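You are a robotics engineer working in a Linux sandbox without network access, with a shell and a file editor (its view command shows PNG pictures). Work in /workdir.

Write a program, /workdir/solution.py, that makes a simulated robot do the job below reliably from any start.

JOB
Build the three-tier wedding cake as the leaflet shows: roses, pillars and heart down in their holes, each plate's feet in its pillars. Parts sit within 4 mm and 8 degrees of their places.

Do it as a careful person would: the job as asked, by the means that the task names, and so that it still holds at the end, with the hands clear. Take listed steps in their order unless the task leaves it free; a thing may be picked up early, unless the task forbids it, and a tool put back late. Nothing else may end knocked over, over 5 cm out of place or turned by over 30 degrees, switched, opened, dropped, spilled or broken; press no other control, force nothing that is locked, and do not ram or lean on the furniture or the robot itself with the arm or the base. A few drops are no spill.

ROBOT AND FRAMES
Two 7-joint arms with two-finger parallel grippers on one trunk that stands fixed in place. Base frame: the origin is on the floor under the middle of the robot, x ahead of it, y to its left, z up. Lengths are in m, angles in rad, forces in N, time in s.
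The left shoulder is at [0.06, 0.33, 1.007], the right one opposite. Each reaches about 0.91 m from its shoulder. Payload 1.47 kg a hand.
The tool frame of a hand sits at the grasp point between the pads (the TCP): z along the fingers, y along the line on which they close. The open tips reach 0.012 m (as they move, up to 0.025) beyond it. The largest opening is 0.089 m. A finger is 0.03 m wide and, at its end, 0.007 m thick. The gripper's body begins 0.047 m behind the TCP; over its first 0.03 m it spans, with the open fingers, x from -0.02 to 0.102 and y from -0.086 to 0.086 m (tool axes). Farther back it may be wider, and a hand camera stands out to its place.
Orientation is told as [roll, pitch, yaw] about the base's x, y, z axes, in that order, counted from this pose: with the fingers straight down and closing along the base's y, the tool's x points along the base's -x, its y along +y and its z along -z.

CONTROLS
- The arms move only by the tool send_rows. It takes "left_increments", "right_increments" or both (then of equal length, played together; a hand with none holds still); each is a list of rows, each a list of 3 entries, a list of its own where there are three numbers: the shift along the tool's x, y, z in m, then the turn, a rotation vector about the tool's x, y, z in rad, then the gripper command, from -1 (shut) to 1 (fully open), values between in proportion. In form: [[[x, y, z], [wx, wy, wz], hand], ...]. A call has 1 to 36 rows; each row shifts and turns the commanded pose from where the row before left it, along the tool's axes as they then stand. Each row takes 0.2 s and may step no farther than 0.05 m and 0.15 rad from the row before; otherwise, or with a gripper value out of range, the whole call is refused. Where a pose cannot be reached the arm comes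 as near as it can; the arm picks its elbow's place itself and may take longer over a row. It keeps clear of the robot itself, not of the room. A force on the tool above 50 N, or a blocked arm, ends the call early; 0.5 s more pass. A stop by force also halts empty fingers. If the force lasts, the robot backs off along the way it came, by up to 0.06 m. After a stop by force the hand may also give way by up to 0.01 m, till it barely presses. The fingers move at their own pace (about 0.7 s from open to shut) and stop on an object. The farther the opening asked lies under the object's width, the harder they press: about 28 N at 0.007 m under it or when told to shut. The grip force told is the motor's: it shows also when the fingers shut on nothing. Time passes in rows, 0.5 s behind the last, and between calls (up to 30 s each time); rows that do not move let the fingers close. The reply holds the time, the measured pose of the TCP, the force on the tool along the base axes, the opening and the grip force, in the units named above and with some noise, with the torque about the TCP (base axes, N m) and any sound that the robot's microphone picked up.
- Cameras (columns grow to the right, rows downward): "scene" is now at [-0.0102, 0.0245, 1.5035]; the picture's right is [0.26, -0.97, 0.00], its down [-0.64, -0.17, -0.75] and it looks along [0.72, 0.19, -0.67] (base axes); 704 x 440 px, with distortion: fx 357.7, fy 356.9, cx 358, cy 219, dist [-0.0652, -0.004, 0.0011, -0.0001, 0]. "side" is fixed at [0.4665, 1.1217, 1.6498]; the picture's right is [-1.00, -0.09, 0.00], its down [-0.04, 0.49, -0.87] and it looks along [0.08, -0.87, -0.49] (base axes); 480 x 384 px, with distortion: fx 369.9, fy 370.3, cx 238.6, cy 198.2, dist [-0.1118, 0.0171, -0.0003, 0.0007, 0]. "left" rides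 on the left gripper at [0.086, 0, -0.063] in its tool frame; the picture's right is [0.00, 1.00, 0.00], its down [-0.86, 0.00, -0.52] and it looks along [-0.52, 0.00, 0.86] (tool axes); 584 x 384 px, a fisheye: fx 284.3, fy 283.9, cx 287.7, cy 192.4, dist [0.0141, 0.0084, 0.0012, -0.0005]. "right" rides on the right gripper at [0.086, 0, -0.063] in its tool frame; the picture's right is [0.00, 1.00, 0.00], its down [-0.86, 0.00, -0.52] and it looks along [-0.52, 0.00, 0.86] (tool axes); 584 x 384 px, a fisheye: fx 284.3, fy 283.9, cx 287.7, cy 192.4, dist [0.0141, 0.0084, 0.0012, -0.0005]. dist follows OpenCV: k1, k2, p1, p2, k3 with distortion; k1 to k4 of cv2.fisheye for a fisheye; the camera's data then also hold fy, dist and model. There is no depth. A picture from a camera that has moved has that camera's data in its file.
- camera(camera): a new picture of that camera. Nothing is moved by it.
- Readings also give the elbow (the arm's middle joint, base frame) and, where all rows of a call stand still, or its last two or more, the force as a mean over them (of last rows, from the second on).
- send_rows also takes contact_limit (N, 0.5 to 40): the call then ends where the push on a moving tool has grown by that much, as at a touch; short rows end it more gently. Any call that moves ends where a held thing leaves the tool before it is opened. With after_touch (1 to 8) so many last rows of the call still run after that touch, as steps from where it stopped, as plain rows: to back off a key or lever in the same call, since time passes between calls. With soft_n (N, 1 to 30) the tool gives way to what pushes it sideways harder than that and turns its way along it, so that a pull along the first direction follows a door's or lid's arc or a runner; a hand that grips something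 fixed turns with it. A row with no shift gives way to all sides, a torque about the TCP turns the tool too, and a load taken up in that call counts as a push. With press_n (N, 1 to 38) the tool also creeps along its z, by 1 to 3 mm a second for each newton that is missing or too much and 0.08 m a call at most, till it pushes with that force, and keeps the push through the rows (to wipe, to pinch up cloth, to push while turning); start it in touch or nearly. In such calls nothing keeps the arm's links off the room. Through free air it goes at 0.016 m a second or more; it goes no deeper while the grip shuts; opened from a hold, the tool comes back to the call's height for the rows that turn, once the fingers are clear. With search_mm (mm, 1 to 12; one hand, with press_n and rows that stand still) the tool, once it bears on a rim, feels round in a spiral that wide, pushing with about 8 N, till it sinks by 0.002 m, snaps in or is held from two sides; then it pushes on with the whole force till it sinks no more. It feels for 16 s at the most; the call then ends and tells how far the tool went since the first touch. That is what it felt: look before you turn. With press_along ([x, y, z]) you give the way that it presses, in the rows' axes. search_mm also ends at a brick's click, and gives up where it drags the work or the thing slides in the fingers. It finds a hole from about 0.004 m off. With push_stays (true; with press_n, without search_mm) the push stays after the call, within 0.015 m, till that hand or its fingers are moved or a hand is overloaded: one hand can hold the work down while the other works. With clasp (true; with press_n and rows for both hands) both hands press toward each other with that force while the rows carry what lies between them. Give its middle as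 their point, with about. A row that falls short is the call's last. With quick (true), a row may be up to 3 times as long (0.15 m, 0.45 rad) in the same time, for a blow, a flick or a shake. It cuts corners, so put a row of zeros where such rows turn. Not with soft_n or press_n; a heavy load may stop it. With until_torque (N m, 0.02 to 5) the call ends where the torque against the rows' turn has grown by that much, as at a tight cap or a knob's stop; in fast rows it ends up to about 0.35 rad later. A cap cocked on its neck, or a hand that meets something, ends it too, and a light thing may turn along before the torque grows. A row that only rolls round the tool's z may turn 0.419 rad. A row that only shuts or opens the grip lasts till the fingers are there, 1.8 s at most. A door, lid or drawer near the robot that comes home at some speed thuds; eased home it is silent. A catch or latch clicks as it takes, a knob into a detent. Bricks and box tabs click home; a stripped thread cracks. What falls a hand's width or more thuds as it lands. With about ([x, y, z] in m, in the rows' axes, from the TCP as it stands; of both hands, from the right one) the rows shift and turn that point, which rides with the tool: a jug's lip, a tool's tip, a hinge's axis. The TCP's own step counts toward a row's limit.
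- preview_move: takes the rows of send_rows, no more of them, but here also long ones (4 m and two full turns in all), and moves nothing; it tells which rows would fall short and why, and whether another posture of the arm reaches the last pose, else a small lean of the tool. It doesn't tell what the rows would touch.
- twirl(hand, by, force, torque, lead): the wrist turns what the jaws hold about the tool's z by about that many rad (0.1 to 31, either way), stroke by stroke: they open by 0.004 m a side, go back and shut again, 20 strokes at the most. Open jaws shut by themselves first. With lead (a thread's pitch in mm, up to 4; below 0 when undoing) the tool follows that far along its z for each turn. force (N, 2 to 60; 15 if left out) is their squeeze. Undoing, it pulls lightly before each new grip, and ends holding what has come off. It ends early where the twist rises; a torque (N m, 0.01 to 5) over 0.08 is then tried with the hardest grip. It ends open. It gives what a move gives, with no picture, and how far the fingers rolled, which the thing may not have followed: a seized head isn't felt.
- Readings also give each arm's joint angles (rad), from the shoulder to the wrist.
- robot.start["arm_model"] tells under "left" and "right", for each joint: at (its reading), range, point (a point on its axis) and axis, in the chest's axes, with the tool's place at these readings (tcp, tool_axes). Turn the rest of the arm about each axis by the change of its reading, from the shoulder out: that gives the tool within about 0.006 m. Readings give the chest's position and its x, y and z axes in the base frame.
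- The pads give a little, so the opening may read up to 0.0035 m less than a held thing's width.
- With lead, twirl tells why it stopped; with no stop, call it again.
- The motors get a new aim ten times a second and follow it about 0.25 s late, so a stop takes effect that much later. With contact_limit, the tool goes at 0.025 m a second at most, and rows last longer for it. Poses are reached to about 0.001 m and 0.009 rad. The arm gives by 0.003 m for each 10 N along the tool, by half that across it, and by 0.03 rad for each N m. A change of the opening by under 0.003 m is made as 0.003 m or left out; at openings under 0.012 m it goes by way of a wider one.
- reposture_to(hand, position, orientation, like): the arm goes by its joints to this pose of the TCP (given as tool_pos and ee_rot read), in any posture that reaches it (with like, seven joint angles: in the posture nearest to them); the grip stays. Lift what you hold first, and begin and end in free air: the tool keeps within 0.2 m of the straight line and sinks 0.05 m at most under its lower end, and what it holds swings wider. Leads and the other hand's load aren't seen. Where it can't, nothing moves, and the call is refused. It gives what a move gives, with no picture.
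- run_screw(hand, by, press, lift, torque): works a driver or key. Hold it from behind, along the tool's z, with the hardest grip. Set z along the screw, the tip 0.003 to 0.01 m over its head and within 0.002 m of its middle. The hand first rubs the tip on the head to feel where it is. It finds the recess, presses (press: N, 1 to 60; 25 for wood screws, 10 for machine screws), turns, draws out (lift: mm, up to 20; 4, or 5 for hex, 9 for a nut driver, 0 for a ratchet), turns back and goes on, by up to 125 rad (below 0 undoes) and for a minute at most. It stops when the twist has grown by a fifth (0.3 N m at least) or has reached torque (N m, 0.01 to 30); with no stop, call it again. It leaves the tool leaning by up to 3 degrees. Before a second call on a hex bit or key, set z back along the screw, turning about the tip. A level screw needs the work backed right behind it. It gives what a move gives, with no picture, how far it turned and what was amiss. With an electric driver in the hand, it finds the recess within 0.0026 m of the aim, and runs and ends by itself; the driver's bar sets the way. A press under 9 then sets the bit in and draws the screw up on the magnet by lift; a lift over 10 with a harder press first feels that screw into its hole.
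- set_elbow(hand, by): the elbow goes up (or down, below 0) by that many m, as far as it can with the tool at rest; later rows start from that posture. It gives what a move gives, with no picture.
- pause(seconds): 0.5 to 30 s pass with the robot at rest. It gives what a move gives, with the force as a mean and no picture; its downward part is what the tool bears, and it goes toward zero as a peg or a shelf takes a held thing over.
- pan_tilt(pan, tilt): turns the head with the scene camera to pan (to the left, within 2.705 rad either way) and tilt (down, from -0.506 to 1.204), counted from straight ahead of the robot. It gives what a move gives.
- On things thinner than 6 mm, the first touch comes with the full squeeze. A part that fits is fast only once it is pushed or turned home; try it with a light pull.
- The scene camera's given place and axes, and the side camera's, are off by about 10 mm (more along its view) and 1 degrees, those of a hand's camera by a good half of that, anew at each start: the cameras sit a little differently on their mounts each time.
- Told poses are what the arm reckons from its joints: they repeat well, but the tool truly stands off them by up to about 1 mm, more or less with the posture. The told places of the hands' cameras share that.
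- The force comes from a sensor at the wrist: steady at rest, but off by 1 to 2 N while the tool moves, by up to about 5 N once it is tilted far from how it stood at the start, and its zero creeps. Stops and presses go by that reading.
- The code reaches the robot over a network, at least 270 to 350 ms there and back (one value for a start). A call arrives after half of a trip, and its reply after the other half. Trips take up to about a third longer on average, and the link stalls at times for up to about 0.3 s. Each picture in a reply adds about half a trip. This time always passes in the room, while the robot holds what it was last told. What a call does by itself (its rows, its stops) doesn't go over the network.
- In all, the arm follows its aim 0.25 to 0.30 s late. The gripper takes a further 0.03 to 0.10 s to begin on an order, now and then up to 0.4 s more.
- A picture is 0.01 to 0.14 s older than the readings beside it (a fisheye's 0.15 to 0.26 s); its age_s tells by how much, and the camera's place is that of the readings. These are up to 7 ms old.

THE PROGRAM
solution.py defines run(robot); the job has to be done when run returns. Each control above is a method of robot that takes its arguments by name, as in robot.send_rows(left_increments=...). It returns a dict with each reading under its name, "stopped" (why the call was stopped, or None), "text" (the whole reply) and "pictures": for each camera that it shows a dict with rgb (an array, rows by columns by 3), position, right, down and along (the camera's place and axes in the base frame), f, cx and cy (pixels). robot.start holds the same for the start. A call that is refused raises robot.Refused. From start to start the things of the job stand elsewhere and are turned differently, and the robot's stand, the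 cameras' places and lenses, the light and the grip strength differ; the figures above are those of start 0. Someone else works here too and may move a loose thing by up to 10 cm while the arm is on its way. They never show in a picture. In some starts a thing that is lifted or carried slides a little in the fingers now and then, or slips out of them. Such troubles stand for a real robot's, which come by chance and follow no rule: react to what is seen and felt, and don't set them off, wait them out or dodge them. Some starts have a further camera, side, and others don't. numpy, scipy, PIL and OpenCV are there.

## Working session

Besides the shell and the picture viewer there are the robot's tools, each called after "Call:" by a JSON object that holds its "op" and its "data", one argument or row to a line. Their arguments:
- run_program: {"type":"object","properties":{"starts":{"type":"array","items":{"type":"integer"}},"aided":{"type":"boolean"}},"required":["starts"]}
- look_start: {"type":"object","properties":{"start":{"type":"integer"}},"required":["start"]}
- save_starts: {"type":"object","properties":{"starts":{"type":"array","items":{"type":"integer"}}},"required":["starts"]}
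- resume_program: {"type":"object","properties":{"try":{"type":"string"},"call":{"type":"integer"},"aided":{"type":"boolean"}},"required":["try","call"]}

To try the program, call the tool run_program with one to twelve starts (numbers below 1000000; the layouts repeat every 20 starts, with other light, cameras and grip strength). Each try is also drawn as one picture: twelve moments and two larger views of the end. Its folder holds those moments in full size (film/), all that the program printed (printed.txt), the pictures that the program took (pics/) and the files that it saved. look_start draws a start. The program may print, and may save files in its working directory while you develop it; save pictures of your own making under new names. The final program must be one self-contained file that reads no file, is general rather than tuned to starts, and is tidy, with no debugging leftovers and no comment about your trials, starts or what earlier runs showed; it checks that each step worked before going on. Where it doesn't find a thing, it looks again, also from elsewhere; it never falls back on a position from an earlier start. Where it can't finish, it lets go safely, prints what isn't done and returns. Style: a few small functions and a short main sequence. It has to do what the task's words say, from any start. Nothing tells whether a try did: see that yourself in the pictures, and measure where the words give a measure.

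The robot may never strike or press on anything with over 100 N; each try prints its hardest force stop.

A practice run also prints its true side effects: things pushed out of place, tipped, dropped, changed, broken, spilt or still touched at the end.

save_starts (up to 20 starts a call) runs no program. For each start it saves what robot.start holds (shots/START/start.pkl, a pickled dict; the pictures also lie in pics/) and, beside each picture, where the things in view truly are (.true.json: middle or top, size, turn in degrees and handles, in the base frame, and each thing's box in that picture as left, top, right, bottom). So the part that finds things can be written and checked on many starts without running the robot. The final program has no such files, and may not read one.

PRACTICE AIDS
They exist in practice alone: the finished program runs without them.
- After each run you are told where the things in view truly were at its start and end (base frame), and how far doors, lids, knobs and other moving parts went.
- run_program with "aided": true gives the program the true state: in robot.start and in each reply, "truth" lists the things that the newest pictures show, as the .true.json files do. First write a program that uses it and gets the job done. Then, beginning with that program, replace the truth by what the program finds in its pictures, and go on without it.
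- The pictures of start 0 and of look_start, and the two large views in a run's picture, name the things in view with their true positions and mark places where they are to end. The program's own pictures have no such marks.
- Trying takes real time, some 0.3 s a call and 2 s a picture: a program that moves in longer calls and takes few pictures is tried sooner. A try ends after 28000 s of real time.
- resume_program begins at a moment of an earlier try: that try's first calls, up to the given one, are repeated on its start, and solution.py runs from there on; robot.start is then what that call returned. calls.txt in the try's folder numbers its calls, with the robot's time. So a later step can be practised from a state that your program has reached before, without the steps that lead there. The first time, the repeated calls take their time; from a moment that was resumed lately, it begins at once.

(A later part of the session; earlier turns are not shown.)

```bash
cd /workdir && cat src/c_sight.py src/z_dev.py src/x23.py src/x24.py src/x25.py; cat dev/res.sh dev/drops.sh dev/look.sh
```

```text
# ---------------------------------------------------------------- sight

class View:
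    """A picture of a hand's fisheye camera."""

    def __init__(self, picture, hand):
        self.picture, self.hand, self.tool = picture, hand, hand.pose
        self.logs = np.log(picture["rgb"].astype(np.float32) + 4)
        self.told = Rotation.from_matrix(np.c_[picture["right"], picture["down"], picture["along"]]).as_matrix()

    def camera(self, mount=None):
        mount = self.hand.mount if mount is None else mount
        return self.hand.offset + self.picture["position"] + self.told @ mount[:3], self.told @ turned(mount[3:])

    def pixels(self, points, mount=None):
        origin, axes = self.camera(mount)
        local, picture = (points - origin) @ axes, self.picture
        aside = np.hypot(local[..., 0], local[..., 1]) + 1e-9
        angle = np.arctan2(aside, local[..., 2])
        scale = angle * np.polyval(np.r_[picture["dist"][::-1], 1.0], angle ** 2) / aside
        return local[..., :2] * scale[..., None] * [picture["f"], picture["fy"]] + [picture["cx"], picture["cy"]]

    def colours(self, points):
        """Log colours at a grid of points, counted from the icing's; black outside the picture."""
        pixels = self.pixels(points).astype(np.float32)
        return cv2.remap(self.logs, pixels, None, cv2.INTER_LINEAR, borderValue=(1.4,) * 3) - self.hand.white


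def grid(centre, half, cell, axes=np.eye(3)):
    """Points of a rectangle in the plane of the first two axes."""
    u, v = (np.arange(-int(h / cell), int(h / cell) + 1) * cell for h in np.broadcast_to(half, 2))
    return centre + u[:, None, None] * axes[:, 0] + v[None, :, None] * axes[:, 1]


def brightness(colours):
    return np.exp(colours.mean(axis=-1)).astype(np.float32)


def likeness(colours, name):
    """From 0 to 1: how much each point has the named colour."""
    red, gold, light = colours[..., 0] - colours[..., 1], colours[..., 1] - colours[..., 2], colours[..., 1]
    limits = {"red": [(red - 0.7) / 0.2],
              "pink": [(red - 0.2) / 0.2, (0.8 - red) / 0.1, (0.05 - gold) / 0.1, (-0.85 - light) / 0.2],
              "petal": [(red - 0.2) / 0.25, (0.1 - gold) / 0.1],
              "gold": [(gold - 0.32) / 0.2],
              "white": [(light + 0.4) / 0.7, (0.1 - gold) / 0.06, (0.1 - red) / 0.06]}[name]
    return np.clip(np.min(limits, axis=0) + 0.5, 0, 1).astype(np.float32)


def ring_mean(image, inner, outer, cell):
    """At each point, the image's mean over a ring around it."""
    reach = int(outer / cell) + 1
    radius = np.hypot(*np.mgrid[-reach:reach + 1, -reach:reach + 1]) * cell
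    kernel = np.clip(np.minimum(outer - radius, radius - inner if inner else cell) / cell + 0.5, 0, 1)
    return cv2.filter2D(image, -1, kernel / kernel.sum())


def peak(score, points):
    """The highest score and its place."""
    index = np.unravel_index(score.argmax(), score.shape)
    return score[index], points[index]


def dark_spots(view, points):
    """Round dark spots on icing within a grid of points: their places, and which are wide."""
    cell = norm(points[1, 0] - points[0, 0])
    image = brightness(view.colours(points))
    kernel = np.ones((int(0.02 / cell) | 1,) * 2)
    ground = cv2.morphologyEx(cv2.GaussianBlur(image, (0, 0), 0.0005 / cell), cv2.MORPH_CLOSE, kernel)
    excess = 0.78 - image / ground
    count, labels, stats, _ = cv2.connectedComponentsWithStats((excess > 0).astype(np.uint8))
    places, wide = [], []
    for label in range(1, count):
        left, top, width, height, area = stats[label]
        window = np.s_[top:top + height, left:left + width]
        diameter = 2 * cell * np.sqrt(area / np.pi)
        if (0.004 < diameter < 0.02 and 0.6 < width / height < 1.6 and area > 0.62 * width * height
                and ground[window].min() > 0.45 * np.percentile(ground, 95)):
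            weight = np.minimum(excess[window], 0.15) * (labels[window] == label)
            places.append(np.tensordot(weight, points[window], 2) / weight.sum())
            wide.append(diameter > 0.0108)
    return np.reshape(places, (-1, 3)), np.array(wide, bool)


def table_grid(height, cell):
    """Points over all that the arms can reach in front of the robot."""
    return grid(np.array([0.76, 0.0, height]), (0.26, 0.62), cell)


def search_tier(view, kind, points, near_yaw=0.0, needed=6):
    """Finds a tier by so many holes of its pattern, seen anywhere near the height of these points."""
    places, wide = dark_spots(view, points)
    spots = places[:, 0] + 1j * places[:, 1]
    holes = Tier(kind, np.zeros(3), 0.0).holes()[0]
    model = holes[:, 0] + 1j * holes[:, 1]
    best = needed - 1, None, None
    for first, second in permutations(spots[wide], 2):
        factor = (second - first) / (model[-1] - model[-2])
        centre = first - factor * model[-2]
        if 0.87 < abs(factor) < 1.15:
            hits = (abs(centre + factor * model[:, None] - spots).min(axis=1) < 0.004).sum()
            best = max(best, (hits, centre, factor), key=lambda item: item[0])
    _, centre, factor = best
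    if centre is None:
        return None
    origin = view.camera()[0]
    seen = np.array([centre.real, centre.imag, points[0, 0, 2]])
    return Tier(kind, origin + (seen - origin) / abs(factor), nearest_turn(np.angle(factor), np.pi / 2, near_yaw))


def sight_holes(view, tier, within=0.006):
    """The tier's holes that show near where they are expected: (view, number, pixel) for each."""
    places, wide = dark_spots(view, grid(tier.at, tier.kind.cake + within, 0.0004, tier.axes))
    sightings = []
    for number, (hole, is_wide) in enumerate(zip(*tier.holes())):
        away = norm(places - hole, axis=1) + (wide != is_wide)
        if len(away) and away.min() < within:
            sightings.append((view, number, view.pixels(places[away.argmin()])))
    return sightings


def shifted(tier, change):
    """A copy of the tier, shifted and turned by six numbers."""
    copy = Tier(tier.kind, tier.at + change[:3], 0.0)
    copy.axes = turned(change[3:]) @ tier.axes
    return copy


def spun(tier, angle):
    """A copy of the tier, turned about its own axis."""
    return shifted(tier, np.r_[0, 0, 0, angle * tier.axes[:, 2]])


def misfit(tier, sightings):
    holes = tier.holes()[0]
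    return np.concatenate([view.pixels(holes[number]) - pixel for view, number, pixel in sightings])


def fit_tier(tier, sightings, freedom):
    """The tier's pose that fits the sightings; `freedom` is how unsure each of the six numbers is."""
    def errors(change):
        return np.r_[misfit(shifted(tier, change * freedom), sightings) / 0.4, change]

    return shifted(tier, least_squares(errors, np.zeros(6), loss="soft_l1").x * freedom)


def search_fingertips(view, points):
    """The point of a grid across and along the shut fingers where their dark bar ends."""
    across, along = np.mgrid[-20:21, -48:49] * norm(points[1, 0] - points[0, 0])
    bar = (abs(across) < 0.0045) * (along < 0) * np.exp(along / 0.015)
    ahead = (abs(across) < 0.0045) & (along > 0) & (along < 0.002)
    beside = (abs(abs(across) - 0.008) < 0.0012) & (abs(along + 0.003) < 0.003)
    kernel = bar / bar.sum() - ahead / ahead.sum() / 2 - beside / beside.sum() / 2
    dark = (brightness(view.colours(points)) < 0.55).astype(np.float32)
    value, place = peak(cv2.filter2D(dark, -1, kernel, borderType=cv2.BORDER_CONSTANT), points)
    log("fingertips", value)  # DEV
    if value < 0.6:
        raise Trouble(f"the {view.hand.name} fingertips do not show")
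    return place


def sight_fingertips(view):
    """The pixel of the middle of the shut fingers' front edge, seen against icing, and its place."""
    place, axes = view.tool
    tip, cell, plane = place + axes @ [FINGER_HALF_WIDTH, 0, tip_length(0)], 0.0002, axes[:, [1, 2, 0]]
    points = grid(search_fingertips(view, grid(tip, (0.02, 0.035), 0.0005, plane)), (0.009, 0.004), cell, plane)
    image = brightness(view.colours(points))
    dark = np.clip((np.percentile(image, 85) - image) / np.ptp(np.percentile(image, [15, 85])) * 2 - 0.5, 0, 1)
    across = dark[:, :12].mean(axis=1)
    middle = np.average(np.arange(len(across)), weights=across)
    length = dark[np.add.outer([-22, 14], np.arange(9)).ravel() + int(middle)].mean(axis=0).sum()
    return view.pixels(points[0, 0] + cell * (middle * axes[:, 1] + (length - 0.5) * axes[:, 2])), tip


def fit_mount(findings, last):
    """The camera's mounting and the level tier's pose that the (view, tier) pairs and the fingertips agree on.

    What they disagree by is counted at the tool, where the arm's readings are a little off in each posture.
    """
    (pixel, tip), rough = sight_fingertips(last), findings[-1][1]

    def errors(x):
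        rows = [x[:3] / 0.005, x[3:6] / radians(0.45), (last.pixels(tip, x[:6]) - pixel) / 0.3]
        for view, seen in findings:
            (told_at, told), (origin, axes) = view.camera(), view.camera(x[:6])
            place = origin + axes @ told.T @ (seen.at - told_at)
            twist = turn_of(axes @ told.T @ seen.axes @ turned(-x[9] * UP))
            rows += [(place - x[6:9] + np.cross(twist, view.tool[0] - place)) / 0.0006, twist / radians(0.15)]
        return np.concatenate(rows)

    fit = least_squares(errors, np.r_[np.zeros(6), rough.at, rough.yaw], x_scale=0.001)
    log(last.hand.name, "mount", fit.x[:6] * 1e3, "n", len(findings), "rms", np.sqrt(np.mean(fit.fun ** 2)), "max", abs(fit.fun).max())  # DEV
    return fit.x[:6], Tier(rough.kind, fit.x[6:9], fit.x[9])


def mark_height(kind):
    """The height at which a peg is looked for."""
    return kind.height * (1.0 if kind.colour == "white" else 0.75)


def heart_score(view, points):
    """How well the heart, facing the robot, shows: gold within its outline and none around it."""
    across, score = np.arange(-24, 25) * norm(points[1, 0] - points[0, 0]), 0.0
    for rise, half_width in ((-0.020, 0.012), (0.0, 0.022), (0.034, 0.0)):
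        inside, outside = abs(across) < half_width, abs(across) > 1.3 * half_width
        kernel = inside / max(1, inside.sum()) - 0.7 * outside / outside.sum()
        score = score + cv2.filter2D(likeness(view.colours(points + rise * UP), "gold"), -1, kernel[None]) / 2
    return cv2.blur(score, (7, 1))


def peg_score(view, kind, points):
    """Up to 1: how well a standing peg of this kind shows at each point."""
    if kind is HEART:
        return heart_score(view, points)
    cell, radius = norm(points[1, 0] - points[0, 0]), kind.radius
    image = likeness(view.colours(points), kind.colour)
    if kind.colour == "white":
        dark = ring_mean(image, 0, 0.006, cell) + ring_mean(image, radius + 0.001, radius + 0.004, cell)
        return ring_mean(image, 0.0075, radius - 0.001, cell) - dark / 2
    return ring_mean(image, 0, 0.85 * radius, cell) - ring_mean(image, 1.25 * radius, 1.7 * radius, cell)


def search_pegs(views, kind, seat, count, taken):
    """Up to `count` standing pegs that two views agree on, away from the (place, radius) pairs taken."""
    points = table_grid(seat + mark_height(kind), 0.0015)
    score = np.sort([peg_score(view, kind, points) for view in views], axis=0)[-2]
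    found = []
    for _ in range(count):
        for place, radius in taken + [(peg.at, 0.02) for peg in found]:
            score[norm(points[..., :2] - place[:2], axis=-1) < radius + 0.01] = 0
        value, place = peak(score, points)
        log("search", kind.name, value, place)  # DEV
        if value > 0.35:
            found.append(Peg(kind, np.r_[place[:2], seat]))
    return found


def circle_score(view, points, radii):
    """Up to 1: how well edges run along circles of these radii around each point."""
    cell = norm(points[1, 0] - points[0, 0])
    image = cv2.GaussianBlur(view.colours(points).mean(axis=-1).astype(np.float32), (0, 0), 0.0005 / cell)
    slope = np.tensordot([1, 1j], np.gradient(image, cell), 1)
    edges = slope ** 2 / (abs(slope) ** 2 + 35.0 ** 2)
    reach = int(max(radii) / cell) + 4
    around = np.tensordot([1, 1j], np.mgrid[-reach:reach + 1, -reach:reach + 1], 1) * cell
    rings = [np.exp(-((abs(around) - radius) / 0.0004) ** 2) for radius in radii]
    kernel = np.mean([ring / ring.sum() for ring in rings], axis=0) * np.exp(2j * np.angle(around))
    return sum(cv2.filter2D(part(edges).copy(), -1, part(kernel).copy()) for part in (np.real, np.imag))


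def socket_score(view, kind, points):
    """How well a pillar's top with its socket shows at each point."""
    return circle_score(view, points, (SOCKET_RADIUS - 0.001, SOCKET_RADIUS, kind.radius - 0.0003))


def centre_peg(view, kind, near):
    """The exact place and yaw of a peg seen from above, or None if it doesn't stand there."""
    height, cell = mark_height(kind), 0.0002
    points = grid(near + height * UP, kind.radius + 0.016, cell)
    away = norm(points[..., :2] - near[:2], axis=-1)
    if kind.colour == "white":
        value, place = peak(socket_score(view, kind, points) * (away < 0.012), points)
        log("socket", value, (place - height * UP - near) * 1e3)  # DEV
        return (place - height * UP, 0.0) if value > 0.42 else None
    image = likeness(view.colours(points), "gold" if kind.colour == "gold" else "petal")
    outlines = cv2.findContours((cv2.blur(image, (5, 5)) > 0.5).astype(np.uint8),
                                cv2.RETR_EXTERNAL, cv2.CHAIN_APPROX_SIMPLE)[0]
    mask = np.zeros(image.shape, np.uint8)
    cv2.drawContours(mask, sorted(outlines, key=cv2.contourArea)[-1:], -1, 1, cv2.FILLED)
    spots = points[mask > 0] - height * UP
    share = len(spots) * cell ** 2 / (np.pi * kind.radius ** 2)
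    log("blob", kind.name, share, (spots.mean(axis=0) - near) * 1e3 if len(spots) else "")  # DEV
    if kind is HEART:
        return centre_heart(spots) if 0.12 < share < 0.45 else None
    return (spots.mean(axis=0) - kind.radius * ROSE_BULGE, 0.0) if 0.55 < share < 1.25 else None


def centre_heart(spots):
    """The heart's place and the way it faces, from the points of its two lobes."""
    lobes = spots[norm(spots - spots.mean(axis=0), axis=1) > 0.012]
    middle = lobes.mean(axis=0)
    wide = np.linalg.svd(lobes - middle, full_matrices=False)[2][0]
    middle += wide * np.percentile((lobes - middle) @ wide, [2, 98]).mean()
    return middle, nearest_turn(bearing(wide) + np.pi / 2, np.pi)


def lone_holes(view, height):
    """The narrow holes at this height that have nothing but icing around them."""
    places, wide = dark_spots(view, table_grid(height, 0.001))
    for place in places[~wide]:
        points = grid(place, 0.036, 0.001)
        around = abs(norm(points - place, axis=-1) - 0.023) < 0.013
        if (likeness(view.colours(points), "white")[around] > 0.3).mean() > 0.97:
            yield place


def search_top_tier(views, height, others):
    """Finds the top tier by its single hole, which two views have to agree on."""
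    found = [place for view in views for place in lone_holes(view, height)
             if all(norm((place - other.at)[:2]) > other.kind.cake + 0.02 for other in others)]
    pair = min(combinations(found, 2), key=lambda pair: norm(pair[0] - pair[1]), default=None)
    if pair is None or norm(pair[0] - pair[1]) > 0.005:
        return None
    return Tier(TOP, np.mean(pair, axis=0), others[0].yaw)


def outline_score(view, tier):
    """How well white ends at the outlines of a tier's top and plate."""
    kind, around = tier.kind, np.array([level(angle) for angle in radians(np.arange(0, 360, 10))])
    rings = np.array([around * (radius + margin) - depth * UP for margin in (-0.004, 0.004)
                      for radius, depth in ((kind.cake, 0.003), (kind.plate, kind.height - 0.002))])
    return likeness(view.colours(tier.at + rings @ tier.axes.T), "white").mean(axis=1) @ [1, 1, -1, -1]


def garland_turn(view, tier):
    """The least turn about its own axis that brings the eight swags of a tier's garland to where they show."""
    origin = tier.axes.T @ (view.camera()[0] - tier.at)
    angles = bearing(origin) + radians(np.arange(-45, 45, 0.5))
    depths = np.arange(0.005, 0.034, 0.0003)
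    around = np.array([level(angle) for angle in angles]) * (tier.kind.cake + 0.001)
    colours = view.colours(tier.at + (around[:, None] - depths[:, None] * UP) @ tier.axes.T)
    gold = np.clip(colours[..., 1] - colours[..., 2] - 0.1, 0, None) ** 2 + 1e-9
    sag = gold @ depths / gold.sum(axis=1)
    wave = np.mean((sag.mean() - sag) * np.exp(8j * angles))
    log("garland", abs(wave), np.degrees(np.angle(wave) / 8))  # DEV
    return np.angle(wave) / 8 if abs(wave) > 0.001 else 0.0




import pickle  # DEV
np.set_printoptions(precision=4, suppress=True, linewidth=220)  # DEV
KEPT = [0]  # DEV
def log(*a):  # DEV
    with open("log.txt", "a") as f: print(*[round(float(x), 4) if isinstance(x, (float, np.floating)) else x for x in a], file=f)  # DEV
def keep(hand, view):  # DEV
    KEPT[0] += 1; log("   picture", KEPT[0], hand.name)  # DEV
    pickle.dump(dict(picture=view.picture, name=hand.name, pose=hand.pose, gap=hand.gap, mount=hand.mount, offset=hand.offset, white=hand.white), open("v%03d.pkl" % KEPT[0], "wb"))  # DEV
RESUME = None  # DEV
def checkpoint(hands, name):  # DEV
    sc = hands[0].scene  # DEV
    d = dict(mat=sc.mat, stands=sc.stands, tiers=[(t.kind.name, t.at, t.axes, t.placed, {n: k.name for n, k in t.pegs.items()}) for t in sc.tiers.values()], pegs=[(p.kind.name, p.at, p.yaw) for p in sc.pegs],  # DEV
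             hands=[(h.mount, h.offset, h.white, h.opening, h.arm.__dict__) for h in hands])  # DEV
    pickle.dump(d, open("state_%s.pkl" % name.replace(" ", "_"), "wb")); log("CHECKPOINT", name, max(h.reply["clock"] for h in hands))  # DEV
def resumed(robot):  # DEV
    import base64; d = pickle.loads(base64.b64decode(RESUME)); sc = Scene(); sc.mat, sc.stands = d["mat"], d["stands"]  # DEV
    K = {k.name: k for k in (RED, PINK, YELLOW, LONG, SHORT, HEART, BOTTOM, MIDDLE, TOP)}  # DEV
    for n, at, axes, placed, pegs in d["tiers"]: t = sc.tiers[K[n]] = Tier(K[n], at, 0); t.axes, t.placed, t.pegs = axes, placed, {i: K[k] for i, k in pegs.items()}; t.handled = placed and n != BOTTOM.name  # DEV
    for n, at, yaw in d["pegs"]: p = Peg(K[n], at); p.yaw = yaw; sc.pegs.append(p)  # DEV
    sc.stands = [s for s in sc.stands if s[2] != 0.035] + [(*t.at[:2], t.kind.riser, sc.mat + RISER_HEIGHT) for t in sc.tiers.values() if not t.placed]  # DEV
    hands, reply = [], robot.pause(seconds=0.5)  # DEV
    for name, (mount, offset, white, opening, arm) in zip(("left", "right"), d["hands"]):  # DEV
        h = Hand.__new__(Hand); h.robot, h.name, h.scene, h.mount, h.offset, h.white, h.opening = robot, name, sc, mount, offset, white, opening  # DEV
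        h.calibrated = True; h.arm = Arm.__new__(Arm); h.arm.__dict__ = arm; h.side = h.arm.side; h.load, h.load_points = None, np.zeros((0, 3)); h.read(reply); h.goal = h.pose; hands.append(h)  # DEV
    return hands  # DEV
def run_resumed(robot):  # DEV
    hands = resumed(robot); scene = hands[0].scene  # DEV
    for attempt in range(ATTEMPTS):  # DEV
        try:  # DEV
            if attempt: survey(hands, scene, attempt)  # DEV
            build(hands, scene); break  # DEV
        except (Trouble, robot.Refused) as trouble:  # DEV
            print("Trouble:", trouble); log("TROUBLE", trouble)  # DEV
            for hand in hands: hand.look()  # DEV
            robot.camera(camera="scene")  # DEV
        finally:  # DEV
            withdraw(robot, hands)  # DEV
    report(scene)  # DEV
_hover, _failed = hover_tier, set()
def hover_tier(hand, helper, goal, over_hand):
    _hover(hand, helper, goal, over_hand)
    if goal.kind not in _failed:
        _failed.add(goal.kind); raise Trouble("practice: put back the " + goal.kind.name)
_look = Hand.look
def spy(self):
    reply = self.robot.camera(camera=self.name); view = View(reply["pictures"][self.name], self); keep(self, view)
    for t in reply.get("truth", []):
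        if WHICH[0] in t["name"]: log("   TRUTH", {k: v for k, v in t.items() if k not in ("name", "box", "size")})
    return view
Hand.look = spy
WHICH = [""]
def run(robot):
    hands = resumed(robot); scene = hands[0].scene
    kind, below, pillar = (TOP, MIDDLE, SHORT) if scene.tiers[MIDDLE].placed else (MIDDLE, BOTTOM, LONG)
    WHICH[0] = kind.name.split()[0] + " cake"; tier = scene.tiers[kind]; tier.handled = True
    for h in hands: h.opening = h.gap; h.rest()
    for attempt in range(2):
        try:
            place_tier(hands, tier, scene.tiers[below], pillar); print("placed"); break
        except (Trouble, robot.Refused) as trouble:
            print("Trouble:", trouble); log("TROUBLE", trouble)
        finally:
            withdraw(robot, hands)
SEED = 1
def spy(self):
    reply = self.robot.camera(camera=self.name); view = View(reply["pictures"][self.name], self); keep(self, view)
    return view
def run(robot):
    hands = resumed(robot); scene = hands[0].scene; rng = np.random.default_rng(SEED)
    kind = TOP if scene.tiers[MIDDLE].placed else MIDDLE; tier = scene.tiers[kind]; yaw = scene.tiers[BOTTOM].yaw
    for h in hands: h.opening = h.gap; h.rest()
    hand = nearer_first(hands, tier.at)[0]; drops = fails = 0
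    while fails < 2:
        try:
            if tier.handled: prop_up(hand, tier, yaw)
            watch(hand, tier.at); rim, entry = choose_rim(hand, tier); reach_rim(hand, rim, entry, entry[1][:, 0])
            try:
                lifted = lift_tier(hand, tier, rim); fails = 0
                print("held after", drops, "drops; gap", hand.gap)
                if drops == 5: put_back(hand, rim); break
                low = rng.uniform(0.012, 0.06); shift = rng.uniform(-0.012, 0.012, 3) * [1, 1, 0]; opening = rng.choice([0.007, 0.009, 0.014])
                place, axes = rim.pose(rise=low); hand.move((place + shift, axes), **SLOWLY)
                log("#### DROP", drops, low, shift, opening); drops += 1
                hand.release(opening); hand.move(hand.raised(0.03), step=0.01)
                if hand.gap > opening + 0.001: hand.release(0.02)
                hand.release(0.03); hand.look()
                raise Trouble("practice drop")
            except Trouble:
                put_back(hand, rim); raise
        except (Trouble, robot.Refused) as trouble:
            log("TROUBLE", trouble)
            if "practice" not in str(trouble): fails += 1; print("Trouble:", trouble)
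        finally:
            withdraw(robot, hands)
#!/bin/bash
# res.sh state.pkl experiment.py
cd /workdir; python - "$1" <<'P' > src/x_state.py
import sys,base64; print("RESUME =",base64.b64encode(open(sys.argv[1],'rb').read()))
P
cd src; cat a_*.py b_*.py c_*.py d_*.py e_*.py z_dev.py x_state.py $2 > ../solution.py; rm x_state.py; cd ..; python -c "import solution"
#!/bin/bash
cd /workdir; grep "####\|^lean \|^leaning\|^drag\|TROUBLE\|NOTE\|picture" runs/$1/log.txt | awk '/picture/{p=$2;next} {print p": "$0}' | sed 's/), (\[.*//' | cut -c1-170; grep "stopped" runs/$1/log.txt | cut -c1-50,130-300
#!/bin/bash
cd /workdir; grep -v "reposture\|rows\|picture" runs/$1/log.txt | cut -c1-230 | head -${3:-50}; grep "stopped" runs/$1/log.txt | cut -c1-60,140-300
python dev/pk.py 0,0,584,384,${4:-7} $(for i in ${2:-$(ls runs/$1/v*.pkl | sed 's/.*\/v0*//; s/.pkl//')}; do echo $1:$i; done)
```

```bash
cd /workdir && cat src/d_work.py
```

```text
# ---------------------------------------------------------------- survey

def overview(hand, attempt):
    """Three pictures of the hand's half of the table, from other places at each attempt."""
    views, shift = [], (0.0, 0.0, 0.0) if attempt == 0 else 0.035 * level(2.4 * attempt) + 0.02 * UP
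    for x, y, heading in ((0.60, 0.42, 0), (0.58, 0.29, 0), (0.57, 0.15, -10)):
        place = np.array([x, y * hand.side, USUAL_WORK_HEIGHT + 0.15]) + shift
        hand.travel((place, aim(radians(heading) * hand.side, radians(57))))
        views.append(hand.look())
    return views


def first_found(findings, name):
    found = next(filter(None, findings), None)
    if found is None:
        raise Trouble(f"the {name} was not found")
    return found


def circle_tier(hand, tier):
    """Pictures of the bottom tier from several sides; the last shows the fingertips against its icing."""
    heading = hand.heading_to(tier.at)
    poses = [facing(tier.at, aim(heading, radians(tilt), radians(roll) * hand.side), distance, up, aside * hand.side)
             for tilt, roll, distance, up, aside in ((55, 0, 0.27, 8, 28), (60, 35, 0.23, 8, 0), (60, -35, 0.23, 8, 0),
                                                     (75, 0, 0.26, 0, 0), (55, 0, 0.27, 8, -28))]
    poses.append(facing(tier.at - 0.035 * tier.axes[:, 0], aim(tier.yaw, radians(60)), 0.19, up=-8))
    hand.travel(poses[0])
    views = [hand.look()]
    for pose in poses[1:]:
        hand.move(pose)
        views.append(hand.look())
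    hand.move(hand.raised(0.04))
    return views


def locate_freely(view, near):
    """The bottom tier's whole pose from one view alone, or None where too few of its holes show."""
    rough = search_tier(view, BOTTOM, grid(near.at, 0.14, 0.001), near.yaw)
    sightings = sight_holes(view, rough) if rough else []
    return fit_tier(rough, sightings, np.repeat([0.05, 0.1], 3)) if len(sightings) >= 6 else None


def track_bottom(bottom, seen, noise):
    """Takes over where the bottom tier is seen, if it has been moved by more than the noise."""
    if norm((seen.at - bottom.at)[:2]) > noise and abs(seen.at[2] - bottom.at[2]) < 0.01:
        bottom.settle(Tier(BOTTOM, np.r_[seen.at[:2], bottom.at[2]], seen.yaw))


def calibrate(hand, views):
    """Learns the camera's mounting and the arm's offset from the bottom tier's holes and the fingertips."""
    scene, points = hand.scene, table_grid(USUAL_WORK_HEIGHT, 0.001)
    tier = first_found((search_tier(view, BOTTOM, points) for view in views[::-1]), BOTTOM.name)
    views = views + circle_tier(hand, tier)
    hand.white += np.median(views[-1].colours(grid(tier.at + 0.03 * tier.axes[:, 0], 0.03, 0.002)), axis=(0, 1))
    for _ in range(2):  # the fingertips are measured better once the mounting is roughly known
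        findings = [(view, seen) for view in views if (seen := locate_freely(view, tier))]
        if len(findings) < 4:
            raise Trouble(f"the {hand.name} camera could not be calibrated")
        hand.mount, tier = fit_mount(findings, views[-1])
    bottom = scene.tiers.setdefault(BOTTOM, tier)
    log(hand.name, "bottom", tier.at, np.degrees(tier.yaw), "offset", (bottom.at - tier.at) * 1e3)  # DEV
    track_bottom(bottom, tier, 0.01)
    hand.offset, hand.calibrated = bottom.at - tier.at, True
    hand.goal, scene.mat = (hand.goal[0] + hand.offset, hand.goal[1]), bottom.at[2] - BOTTOM.height


def find_tiers(views, scene):
    """Finds the tiers that no hand has moved yet."""
    bottom, riser_top = scene.tiers[BOTTOM], scene.mat + RISER_HEIGHT
    empty = min(6, len(bottom.holes()[0]) - len(bottom.pegs))
    if empty > 2:
        points = table_grid(bottom.at[2], 0.001)
        findings = (search_tier(view, BOTTOM, points, bottom.yaw, empty) for view in views[::-1])
        track_bottom(bottom, next(filter(None, findings), bottom), 0.005)
    if scene.is_untouched(MIDDLE):
        points = table_grid(riser_top + MIDDLE.height, 0.001)
        findings = (search_tier(view, MIDDLE, points, bottom.yaw) for view in views)
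        scene.tiers[MIDDLE] = first_found(findings, MIDDLE.name)
        scene.tiers[MIDDLE].at[2] = riser_top + MIDDLE.height
    if scene.is_untouched(TOP):
        others = [bottom, scene.tiers[MIDDLE]]
        scene.tiers[TOP] = first_found([search_top_tier(views, riser_top + TOP.height, others)], TOP.name)
    scene.stands += [(*tier.at[:2], tier.kind.riser, riser_top) for tier in scene.tiers.values() if not tier.placed]
    log("tiers", *[t.at for t in scene.tiers.values()])  # DEV


def find_pegs(views, scene):
    """Finds the pegs that still stand in their holders."""
    seat, scene.pegs = scene.mat + HOLDER_HEIGHT, []
    for kind in PEG_KINDS:
        taken = [(t.at, t.kind.cake) for t in scene.tiers.values()] + [(p.at, p.kind.radius) for p in scene.pegs]
        scene.pegs += search_pegs(views, kind, seat, scene.left_over(kind), taken)
    scene.stands += [(*peg.at[:2], 0.038, seat) for peg in scene.pegs]


def survey(hands, scene, attempt):
    """Looks over the table with both hands and finds all that is not yet built in."""
    views = []
    for hand in hands:
        hand.set_gap(0.0)
        if attempt == 0:
            hand.unfold()
    for hand in hands:
        views += overview(hand, attempt)
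        if not hand.calibrated:
            calibrate(hand, views[-3:])
        hand.rest()
    find_tiers(views, scene)
    find_pegs(views, scene)


# ---------------------------------------------------------------- pegs

PEG_AHEAD = 0.011  # a peg is held this far ahead of the TCP, at the fingers' lowest corner


def peg_pose(kind, seat, axes):
    return seat + kind.grip * UP - PEG_AHEAD * level(bearing(axes[:, 2])), axes


def peg_gap(kind):
    return 2 * kind.radius + 0.011


def nearer_first(hands, place):
    return sorted(hands, key=lambda hand: norm(place - hand.arm.shoulder))


def grip_options(hand, peg, seat, tilt, headings):
    """Cost and heading of each way to hold a peg at a seat that leaves room for the open fingers."""
    for heading in headings:
        room = hand.gaps(peg_pose(peg.kind, seat, aim(heading, tilt)), peg_gap(peg.kind), peg).min()
        if room > 0.001:
            yield 100 * max(0.0, 0.008 - room) + (heading - hand.heading_to(seat)) ** 2, heading


def plan_grip(hands, peg, hole, yaw):
    """Chooses the hand and the tool's axes for taking a peg and for putting it in, unturned if there is room."""
    def cost(pick, put):  # a pillar is gripped square to the kit, lest it roll between the pads
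        return 10 * abs(put - pick) + 40 * (pick - yaw) ** 2 * (peg.kind in (LONG, SHORT))

    picks, puts = ([peg.yaw], [yaw]) if peg.kind is HEART else [yaw + radians(np.arange(-60, 61, 3))] * 2
    for hand, tilt in product(nearer_first(hands, peg.at), radians((57, 52, 62, 47))):
        pairs = product(grip_options(hand, peg, peg.at, tilt, picks), grip_options(hand, peg, hole, tilt, puts))
        for _, pick, put in sorted((a + b + cost(pick, put), pick, put) for (a, pick), (b, put) in pairs)[:12]:
            poses = peg_pose(peg.kind, peg.at, aim(pick, tilt)), peg_pose(peg.kind, hole, aim(put, tilt))
            if all(hand.arm.posture(*pose) is not None for pose in poses):
                log("plan", hand.name, np.degrees([tilt, pick, put]), [round(float(hand.gaps(p, peg_gap(peg.kind), peg).min()) * 1e3, 1) for p in poses])  # DEV
                return hand, aim(pick, tilt), aim(put, tilt)
    raise Trouble(f"no hand can bring the {peg.kind.name} to its hole")


def above(hand, kind, seat, axes):
    """The pose with the fingers clear of a peg and the camera straight over it, or short of it at the end of reach."""
    camera = axes @ (CAMERA_AT + [-0.86 * hand.mount[1] - 0.52 * hand.mount[2], hand.mount[0], 0])
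    place = seat + (kind.height + 0.038) * UP - camera * [1, 1, 0]
    if hand.arm.posture(place, axes) is None:
        place[:2] = peg_pose(kind, seat, axes)[0][:2]
    return place, axes


def hover_over(hand, kind, seat, axes):
    hand.travel(above(hand, kind, seat, axes))
    hand.set_gap(peg_gap(kind))


def look_for_peg(hand, kind, near, axes):
    """The place and yaw of a peg seen from above, at a second look from higher up if need be."""
    place, _ = above(hand, kind, near, axes)
    for rise in (0.0, 0.025):
        if norm(place + rise * UP - hand.goal[0]) > 0.002:
            hand.move((np.r_[hand.goal[0][:2], place[2] + rise], axes), (place + rise * UP, axes), step=0.012)
        found = centre_peg(hand.look(), kind, near)
        if found:
            return found
    raise Trouble(f"the {kind.name} does not stand where it should")


def holds(hand, kind):
    return abs(hand.gap - 2 * kind.radius) < 0.006


def take_peg(hand, peg, axes):
    """Looks at the peg from above, grips it and draws it out. Returns its seat in the tool frame."""
    kind = peg.kind
    hover_over(hand, kind, peg.at, axes)
    peg.at, peg.yaw = look_for_peg(hand, kind, peg.at, axes)
    axes = axes if kind is not HEART else turned((peg.yaw - bearing(axes[:, 2])) * UP) @ axes
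    place, _ = peg_pose(kind, peg.at, axes)
    hand.move((np.r_[place[:2], hand.goal[0][2] - 0.005], axes), (place, axes), step=0.012)
    hand.set_gap(0.0)
    if not holds(hand, kind):
        raise Trouble(f"the {kind.name} was not gripped")
    hand.look()  # DEV
    seat = hand.axes.T @ (peg.at - hand.place) * [1, 0, 1]
    hand.load = peg
    hand.load_points = seat + box_points((-0.008, 0.008), (-0.008, 0.008), (-kind.pin, 0.0)) @ axes
    hand.move(hand.raised(kind.pin + 0.012), step=0.01)
    return seat


def sight_hole(hand, tier, number, seat, axes):
    """Brings the held peg before a hole of the tier and returns where that hole is seen."""
    seated = tier.holes()[0][number] - axes @ seat
    start = seated - 0.075 * level(bearing(axes[:, 2]))
    rise = next(rise for rise in np.arange(hand.load.kind.pin + 0.012, 0.5, 0.005) if all(
        hand.gaps((place + rise * UP, axes), hand.gap).min() > 0.01 for place in np.linspace(start, seated, 6)))
    hand.travel((start + rise * UP, axes))
    view = hand.look()
    findings = ([s for s in sight_holes(view, tier, within) if s[1] not in tier.pegs] for within in (0.006, 0.014))
    sightings = first_found(findings, f"hole in the {tier.kind.name}")
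    seen = fit_tier(tier, sightings, np.array([0.005, 0.005, 0.0005, 1e-4, 1e-4, 0.01]))
    log("refresh", len(sightings), (seen.at - tier.at) * 1e3, np.degrees(seen.yaw), misfit(seen, sightings).round(1))  # DEV
    return seen.holes()[0][number]


def probe_offsets():
    """Places to try around a hole, nearest first."""
    rings = ((0.0, 1), (0.003, 6), (0.0057, 12), (0.0084, 18))
    return [radius * level(2 * np.pi * (i / count - 0.25)) for radius, count in rings for i in range(count)]


def push_peg(hand, kind, seated):
    """Lowers the held peg, yielding to the hole's chamfer. Returns how far it stays short of its seat."""
    (place, axes), free, short = seated, hand.force, kind.pin
    for limit in (2.5, 4.0, 5.0, 5.0, 5.0):
        hand.follow(between(hand.goal, (place - 0.001 * UP, axes), 0.0015, 1), contact_limit=limit)
        gain, short = short - (hand.place[2] - place[2]), hand.place[2] - place[2]
        log("probe", kind.name, (place - seated[0]) * 1e3, "short", short * 1e3, hand.force - free)  # DEV
        if short < 0.005 or gain < (0.002 if limit < 3 else 0.0005):
            break
        push = (hand.force - free) * [1, 1, 0]
        give = 0.0006 * push / max(1.0, norm(push) / 1.5)
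        place = place + give
        hand.follow([(hand.goal[0] + give, axes)])
    return short


def insert_peg(hand, kind, seated):
    """Brings the held peg down into its hole, feeling around where it meets the rim, and lets go."""
    place, axes = seated
    for offset in probe_offsets():
        over = place + offset + (kind.pin + 0.005) * UP
        height = max(over[2], hand.goal[0][2] - 0.001)
        hand.move((np.r_[hand.goal[0][:2], height], axes), (np.r_[over[:2], height], axes), (over, axes), step=0.02)
        log("try", offset * 1e3)  # DEV
        short = push_peg(hand, kind, (place + offset, axes))
        if not holds(hand, kind):
            raise Trouble(f"the {kind.name} slipped out of the fingers")
        if short < kind.pin / 2:
            hand.release(peg_gap(kind))
            return
    raise Trouble(f"the {kind.name} did not go into its hole")


def confirm_peg(hand, kind, hole, axes):
    """Looks whether a peg that was let go stands in its hole."""
    hand.scene.unconfirmed = hand, kind, hole, axes
    if norm(look_for_peg(hand, kind, hole, axes)[0] - hole) > 0.006:
        raise Trouble(f"the {kind.name} does not stand in its hole")
    hand.scene.unconfirmed = None


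def place_peg(hands, peg, tier, number):
    """Moves a peg into the tier's hole of this number, or else back into its holder."""
    kind = peg.kind
    log("=== peg", kind.name, peg.at, "->", tier.holes()[0][number])  # DEV
    hand, pick, put = plan_grip(hands, peg, tier.holes()[0][number], tier.yaw)
    hands[hand is hands[0]].rest()
    seat = take_peg(hand, peg, pick)
    try:
        hole = sight_hole(hand, tier, number, seat, put)
        insert_peg(hand, kind, (hole - put @ seat, put))
    except Trouble:
        if holds(hand, kind):
            hand.travel((peg.at - pick @ seat + (kind.pin + 0.012) * UP, pick))
            insert_peg(hand, kind, (peg.at - pick @ seat, pick))
        raise
    hand.scene.pegs.remove(peg)
    tier.pegs[number] = kind
    confirm_peg(hand, kind, hole, put)


def fill_holes(hands, tier, kinds):
    """Puts pegs into the holes given as {number: kind}, the holes farthest from the hand first."""
    def spare(kind):
        pegs = [peg for peg in hands[0].scene.pegs if peg.kind is kind]
        return first_found(sorted(pegs, key=lambda peg: norm(peg.at - tier.at)), kind.name)

    def distance(number):
        return norm(tier.holes()[0][number] - nearer_first(hands, spare(kinds[number]).at)[0].arm.shoulder)

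    for number in sorted(kinds.keys() - tier.pegs.keys(), key=distance, reverse=True):
        place_peg(hands, spare(kinds[number]), tier, number)
    checkpoint(hands, kinds[max(kinds)].name)  # DEV
```

```bash
cd /workdir && dev/drops.sh 094_start186240; cat runs/094_start186240/printed.txt | tail; cat dev/fallsim2.py
```

```text
4: #### DROP 0 0.0366 [ 0.0108 -0.0085  0.    ] 0.007
5: TROUBLE practice drop
6: lean 1.1561 0.0592 [0.8502 0.2388 0.8153] [ 12. -72.]
6: leaning [0.8518 0.2375 0.8147] [ 12.09   -64.9336   9.1081] [([-50.0, 16.0], 0.016, -1.9
6: drag [50.     55.     -9.2759]
10: TROUBLE the left arm did not arrive (out of reach)
11: lean 1.1761 -0.0143 [0.8351 0.2469 0.8171] [ 13.5 -81. ]
11: leaning [0.8385 0.2484 0.817 ] [ 14.2583 -64.9282  -2.1651] [([-30.0, 4.0], 0.012, -0.4
11: drag [30.     28.0027  1.9973]
16: lean 1.1691 0.0192 [0.8515 0.2662 0.8201] [ 16. -63.]
16: leaning [0.8513 0.2661 0.8197] [ 16.2873 -62.9158  -2.1452] [([-32.0, 4.0], 0.016, 5.6
17: lean 1.0841 0.0604 [0.8515 0.2662 0.8201] [ 16. -63.]
17: leaning [0.8514 0.2661 0.8195] [ 16.2226 -63.0747  -2.1609] [([-32.0, 4.0], 0.016, 5.6
20: #### DROP 1 0.0323 [ 0.0079 -0.0022  0.    ] 0.007
21: TROUBLE practice drop
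22: lean 1.158 -0.0034 [0.8274 0.2427 0.8165] [ 13. -87.]
22: leaning [0.8298 0.2419 0.8161] [ 13.2167 -81.2179  -0.2233] [([-35.0, 10.0], 0.016, -3.3
22: drag [35.     34.9445  0.0555]
22: TROUBLE the left arm did not arrive (out of reach)
23: lean 1.1531 0.0009 [0.8274 0.2427 0.8165] [ 13. -87.]
23: leaning [0.8298 0.242  0.8157] [ 13.2534 -81.4473  -0.1995] [([-35.0, 10.0], 0.016, -3.7
23: drag [35.     34.9682  0.0318]
23: TROUBLE the left arm did not arrive (out of reach)
held after 0 drops; gap 0.0044
Trouble: the left arm did not arrive (out of reach)
held after 1 drops; gap 0.004
Trouble: the left arm did not arrive (out of reach)
Trouble: the left arm did not arrive (out of reach)
import sys; sys.path.insert(0,'/workdir/dev')
from fallsim import *
def job(a):
    kind,d,l=a; kind=K[kind]
    hands,sc=state('/workdir/runs/088_start186240/state_long_pillar.pkl' if kind is MIDDLE else '/workdir/runs/088_start58321/state_short_pillar.pkl')
    tier=sc.tiers[kind]; hand=nearer_first(hands,tier.at)[0]
    leaning=slid_off(tier,level(radians(d)),radians(l)); tilt=leaning.axes@turned(-leaning.yaw*UP); out=[]
    for heading,steep,bite in product(range(-60,81,5),(4,10,16,22,28,34,40,46),(0.020,0.016,0.012)):
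        rim=Rim(hand,tier,radians(heading),radians(steep),bite); place,axes=rim.around()
        entry=leaning.at+tilt@(place-tier.at-0.002*rim.inward),tilt@axes
        g=hand.gaps(entry,rim.gap,tier)
        if g[0]>0.002 and g.min()>-0.001:
            o=(entry[0]-0.02*entry[1][:,2],entry[1]); g2=hand.gaps(o,rim.gap,tier)
            if g2[0]>0 and g2.min()>-0.002: out.append((abs(heading-30)+2*steep-bite*5e3,steep,-bite,heading,entry))
    for _,steep,bite,heading,entry in sorted(out,key=lambda o:o[:3]):
        if hand.arm.posture(*entry) is not None: return '%d/%d/%d'%(heading,steep,-bite*1e3)
    return '-' if not out else 'ik%d..%d'%(min(o[3] for o in out),max(o[3] for o in out))
if __name__=='__main__':
    L=(11,12,13,15,18,21)
    for kind in ('middle tier','top tier'):
        R=Pool(2).map(job,[(kind,d,l) for d in range(0,360,30) for l in L]); print(kind,L)
        for i,d in enumerate(range(0,360,30)): print('%4d '%d+''.join('%-14s'%r for r in R[i*len(L):(i+1)*len(L)]))
```

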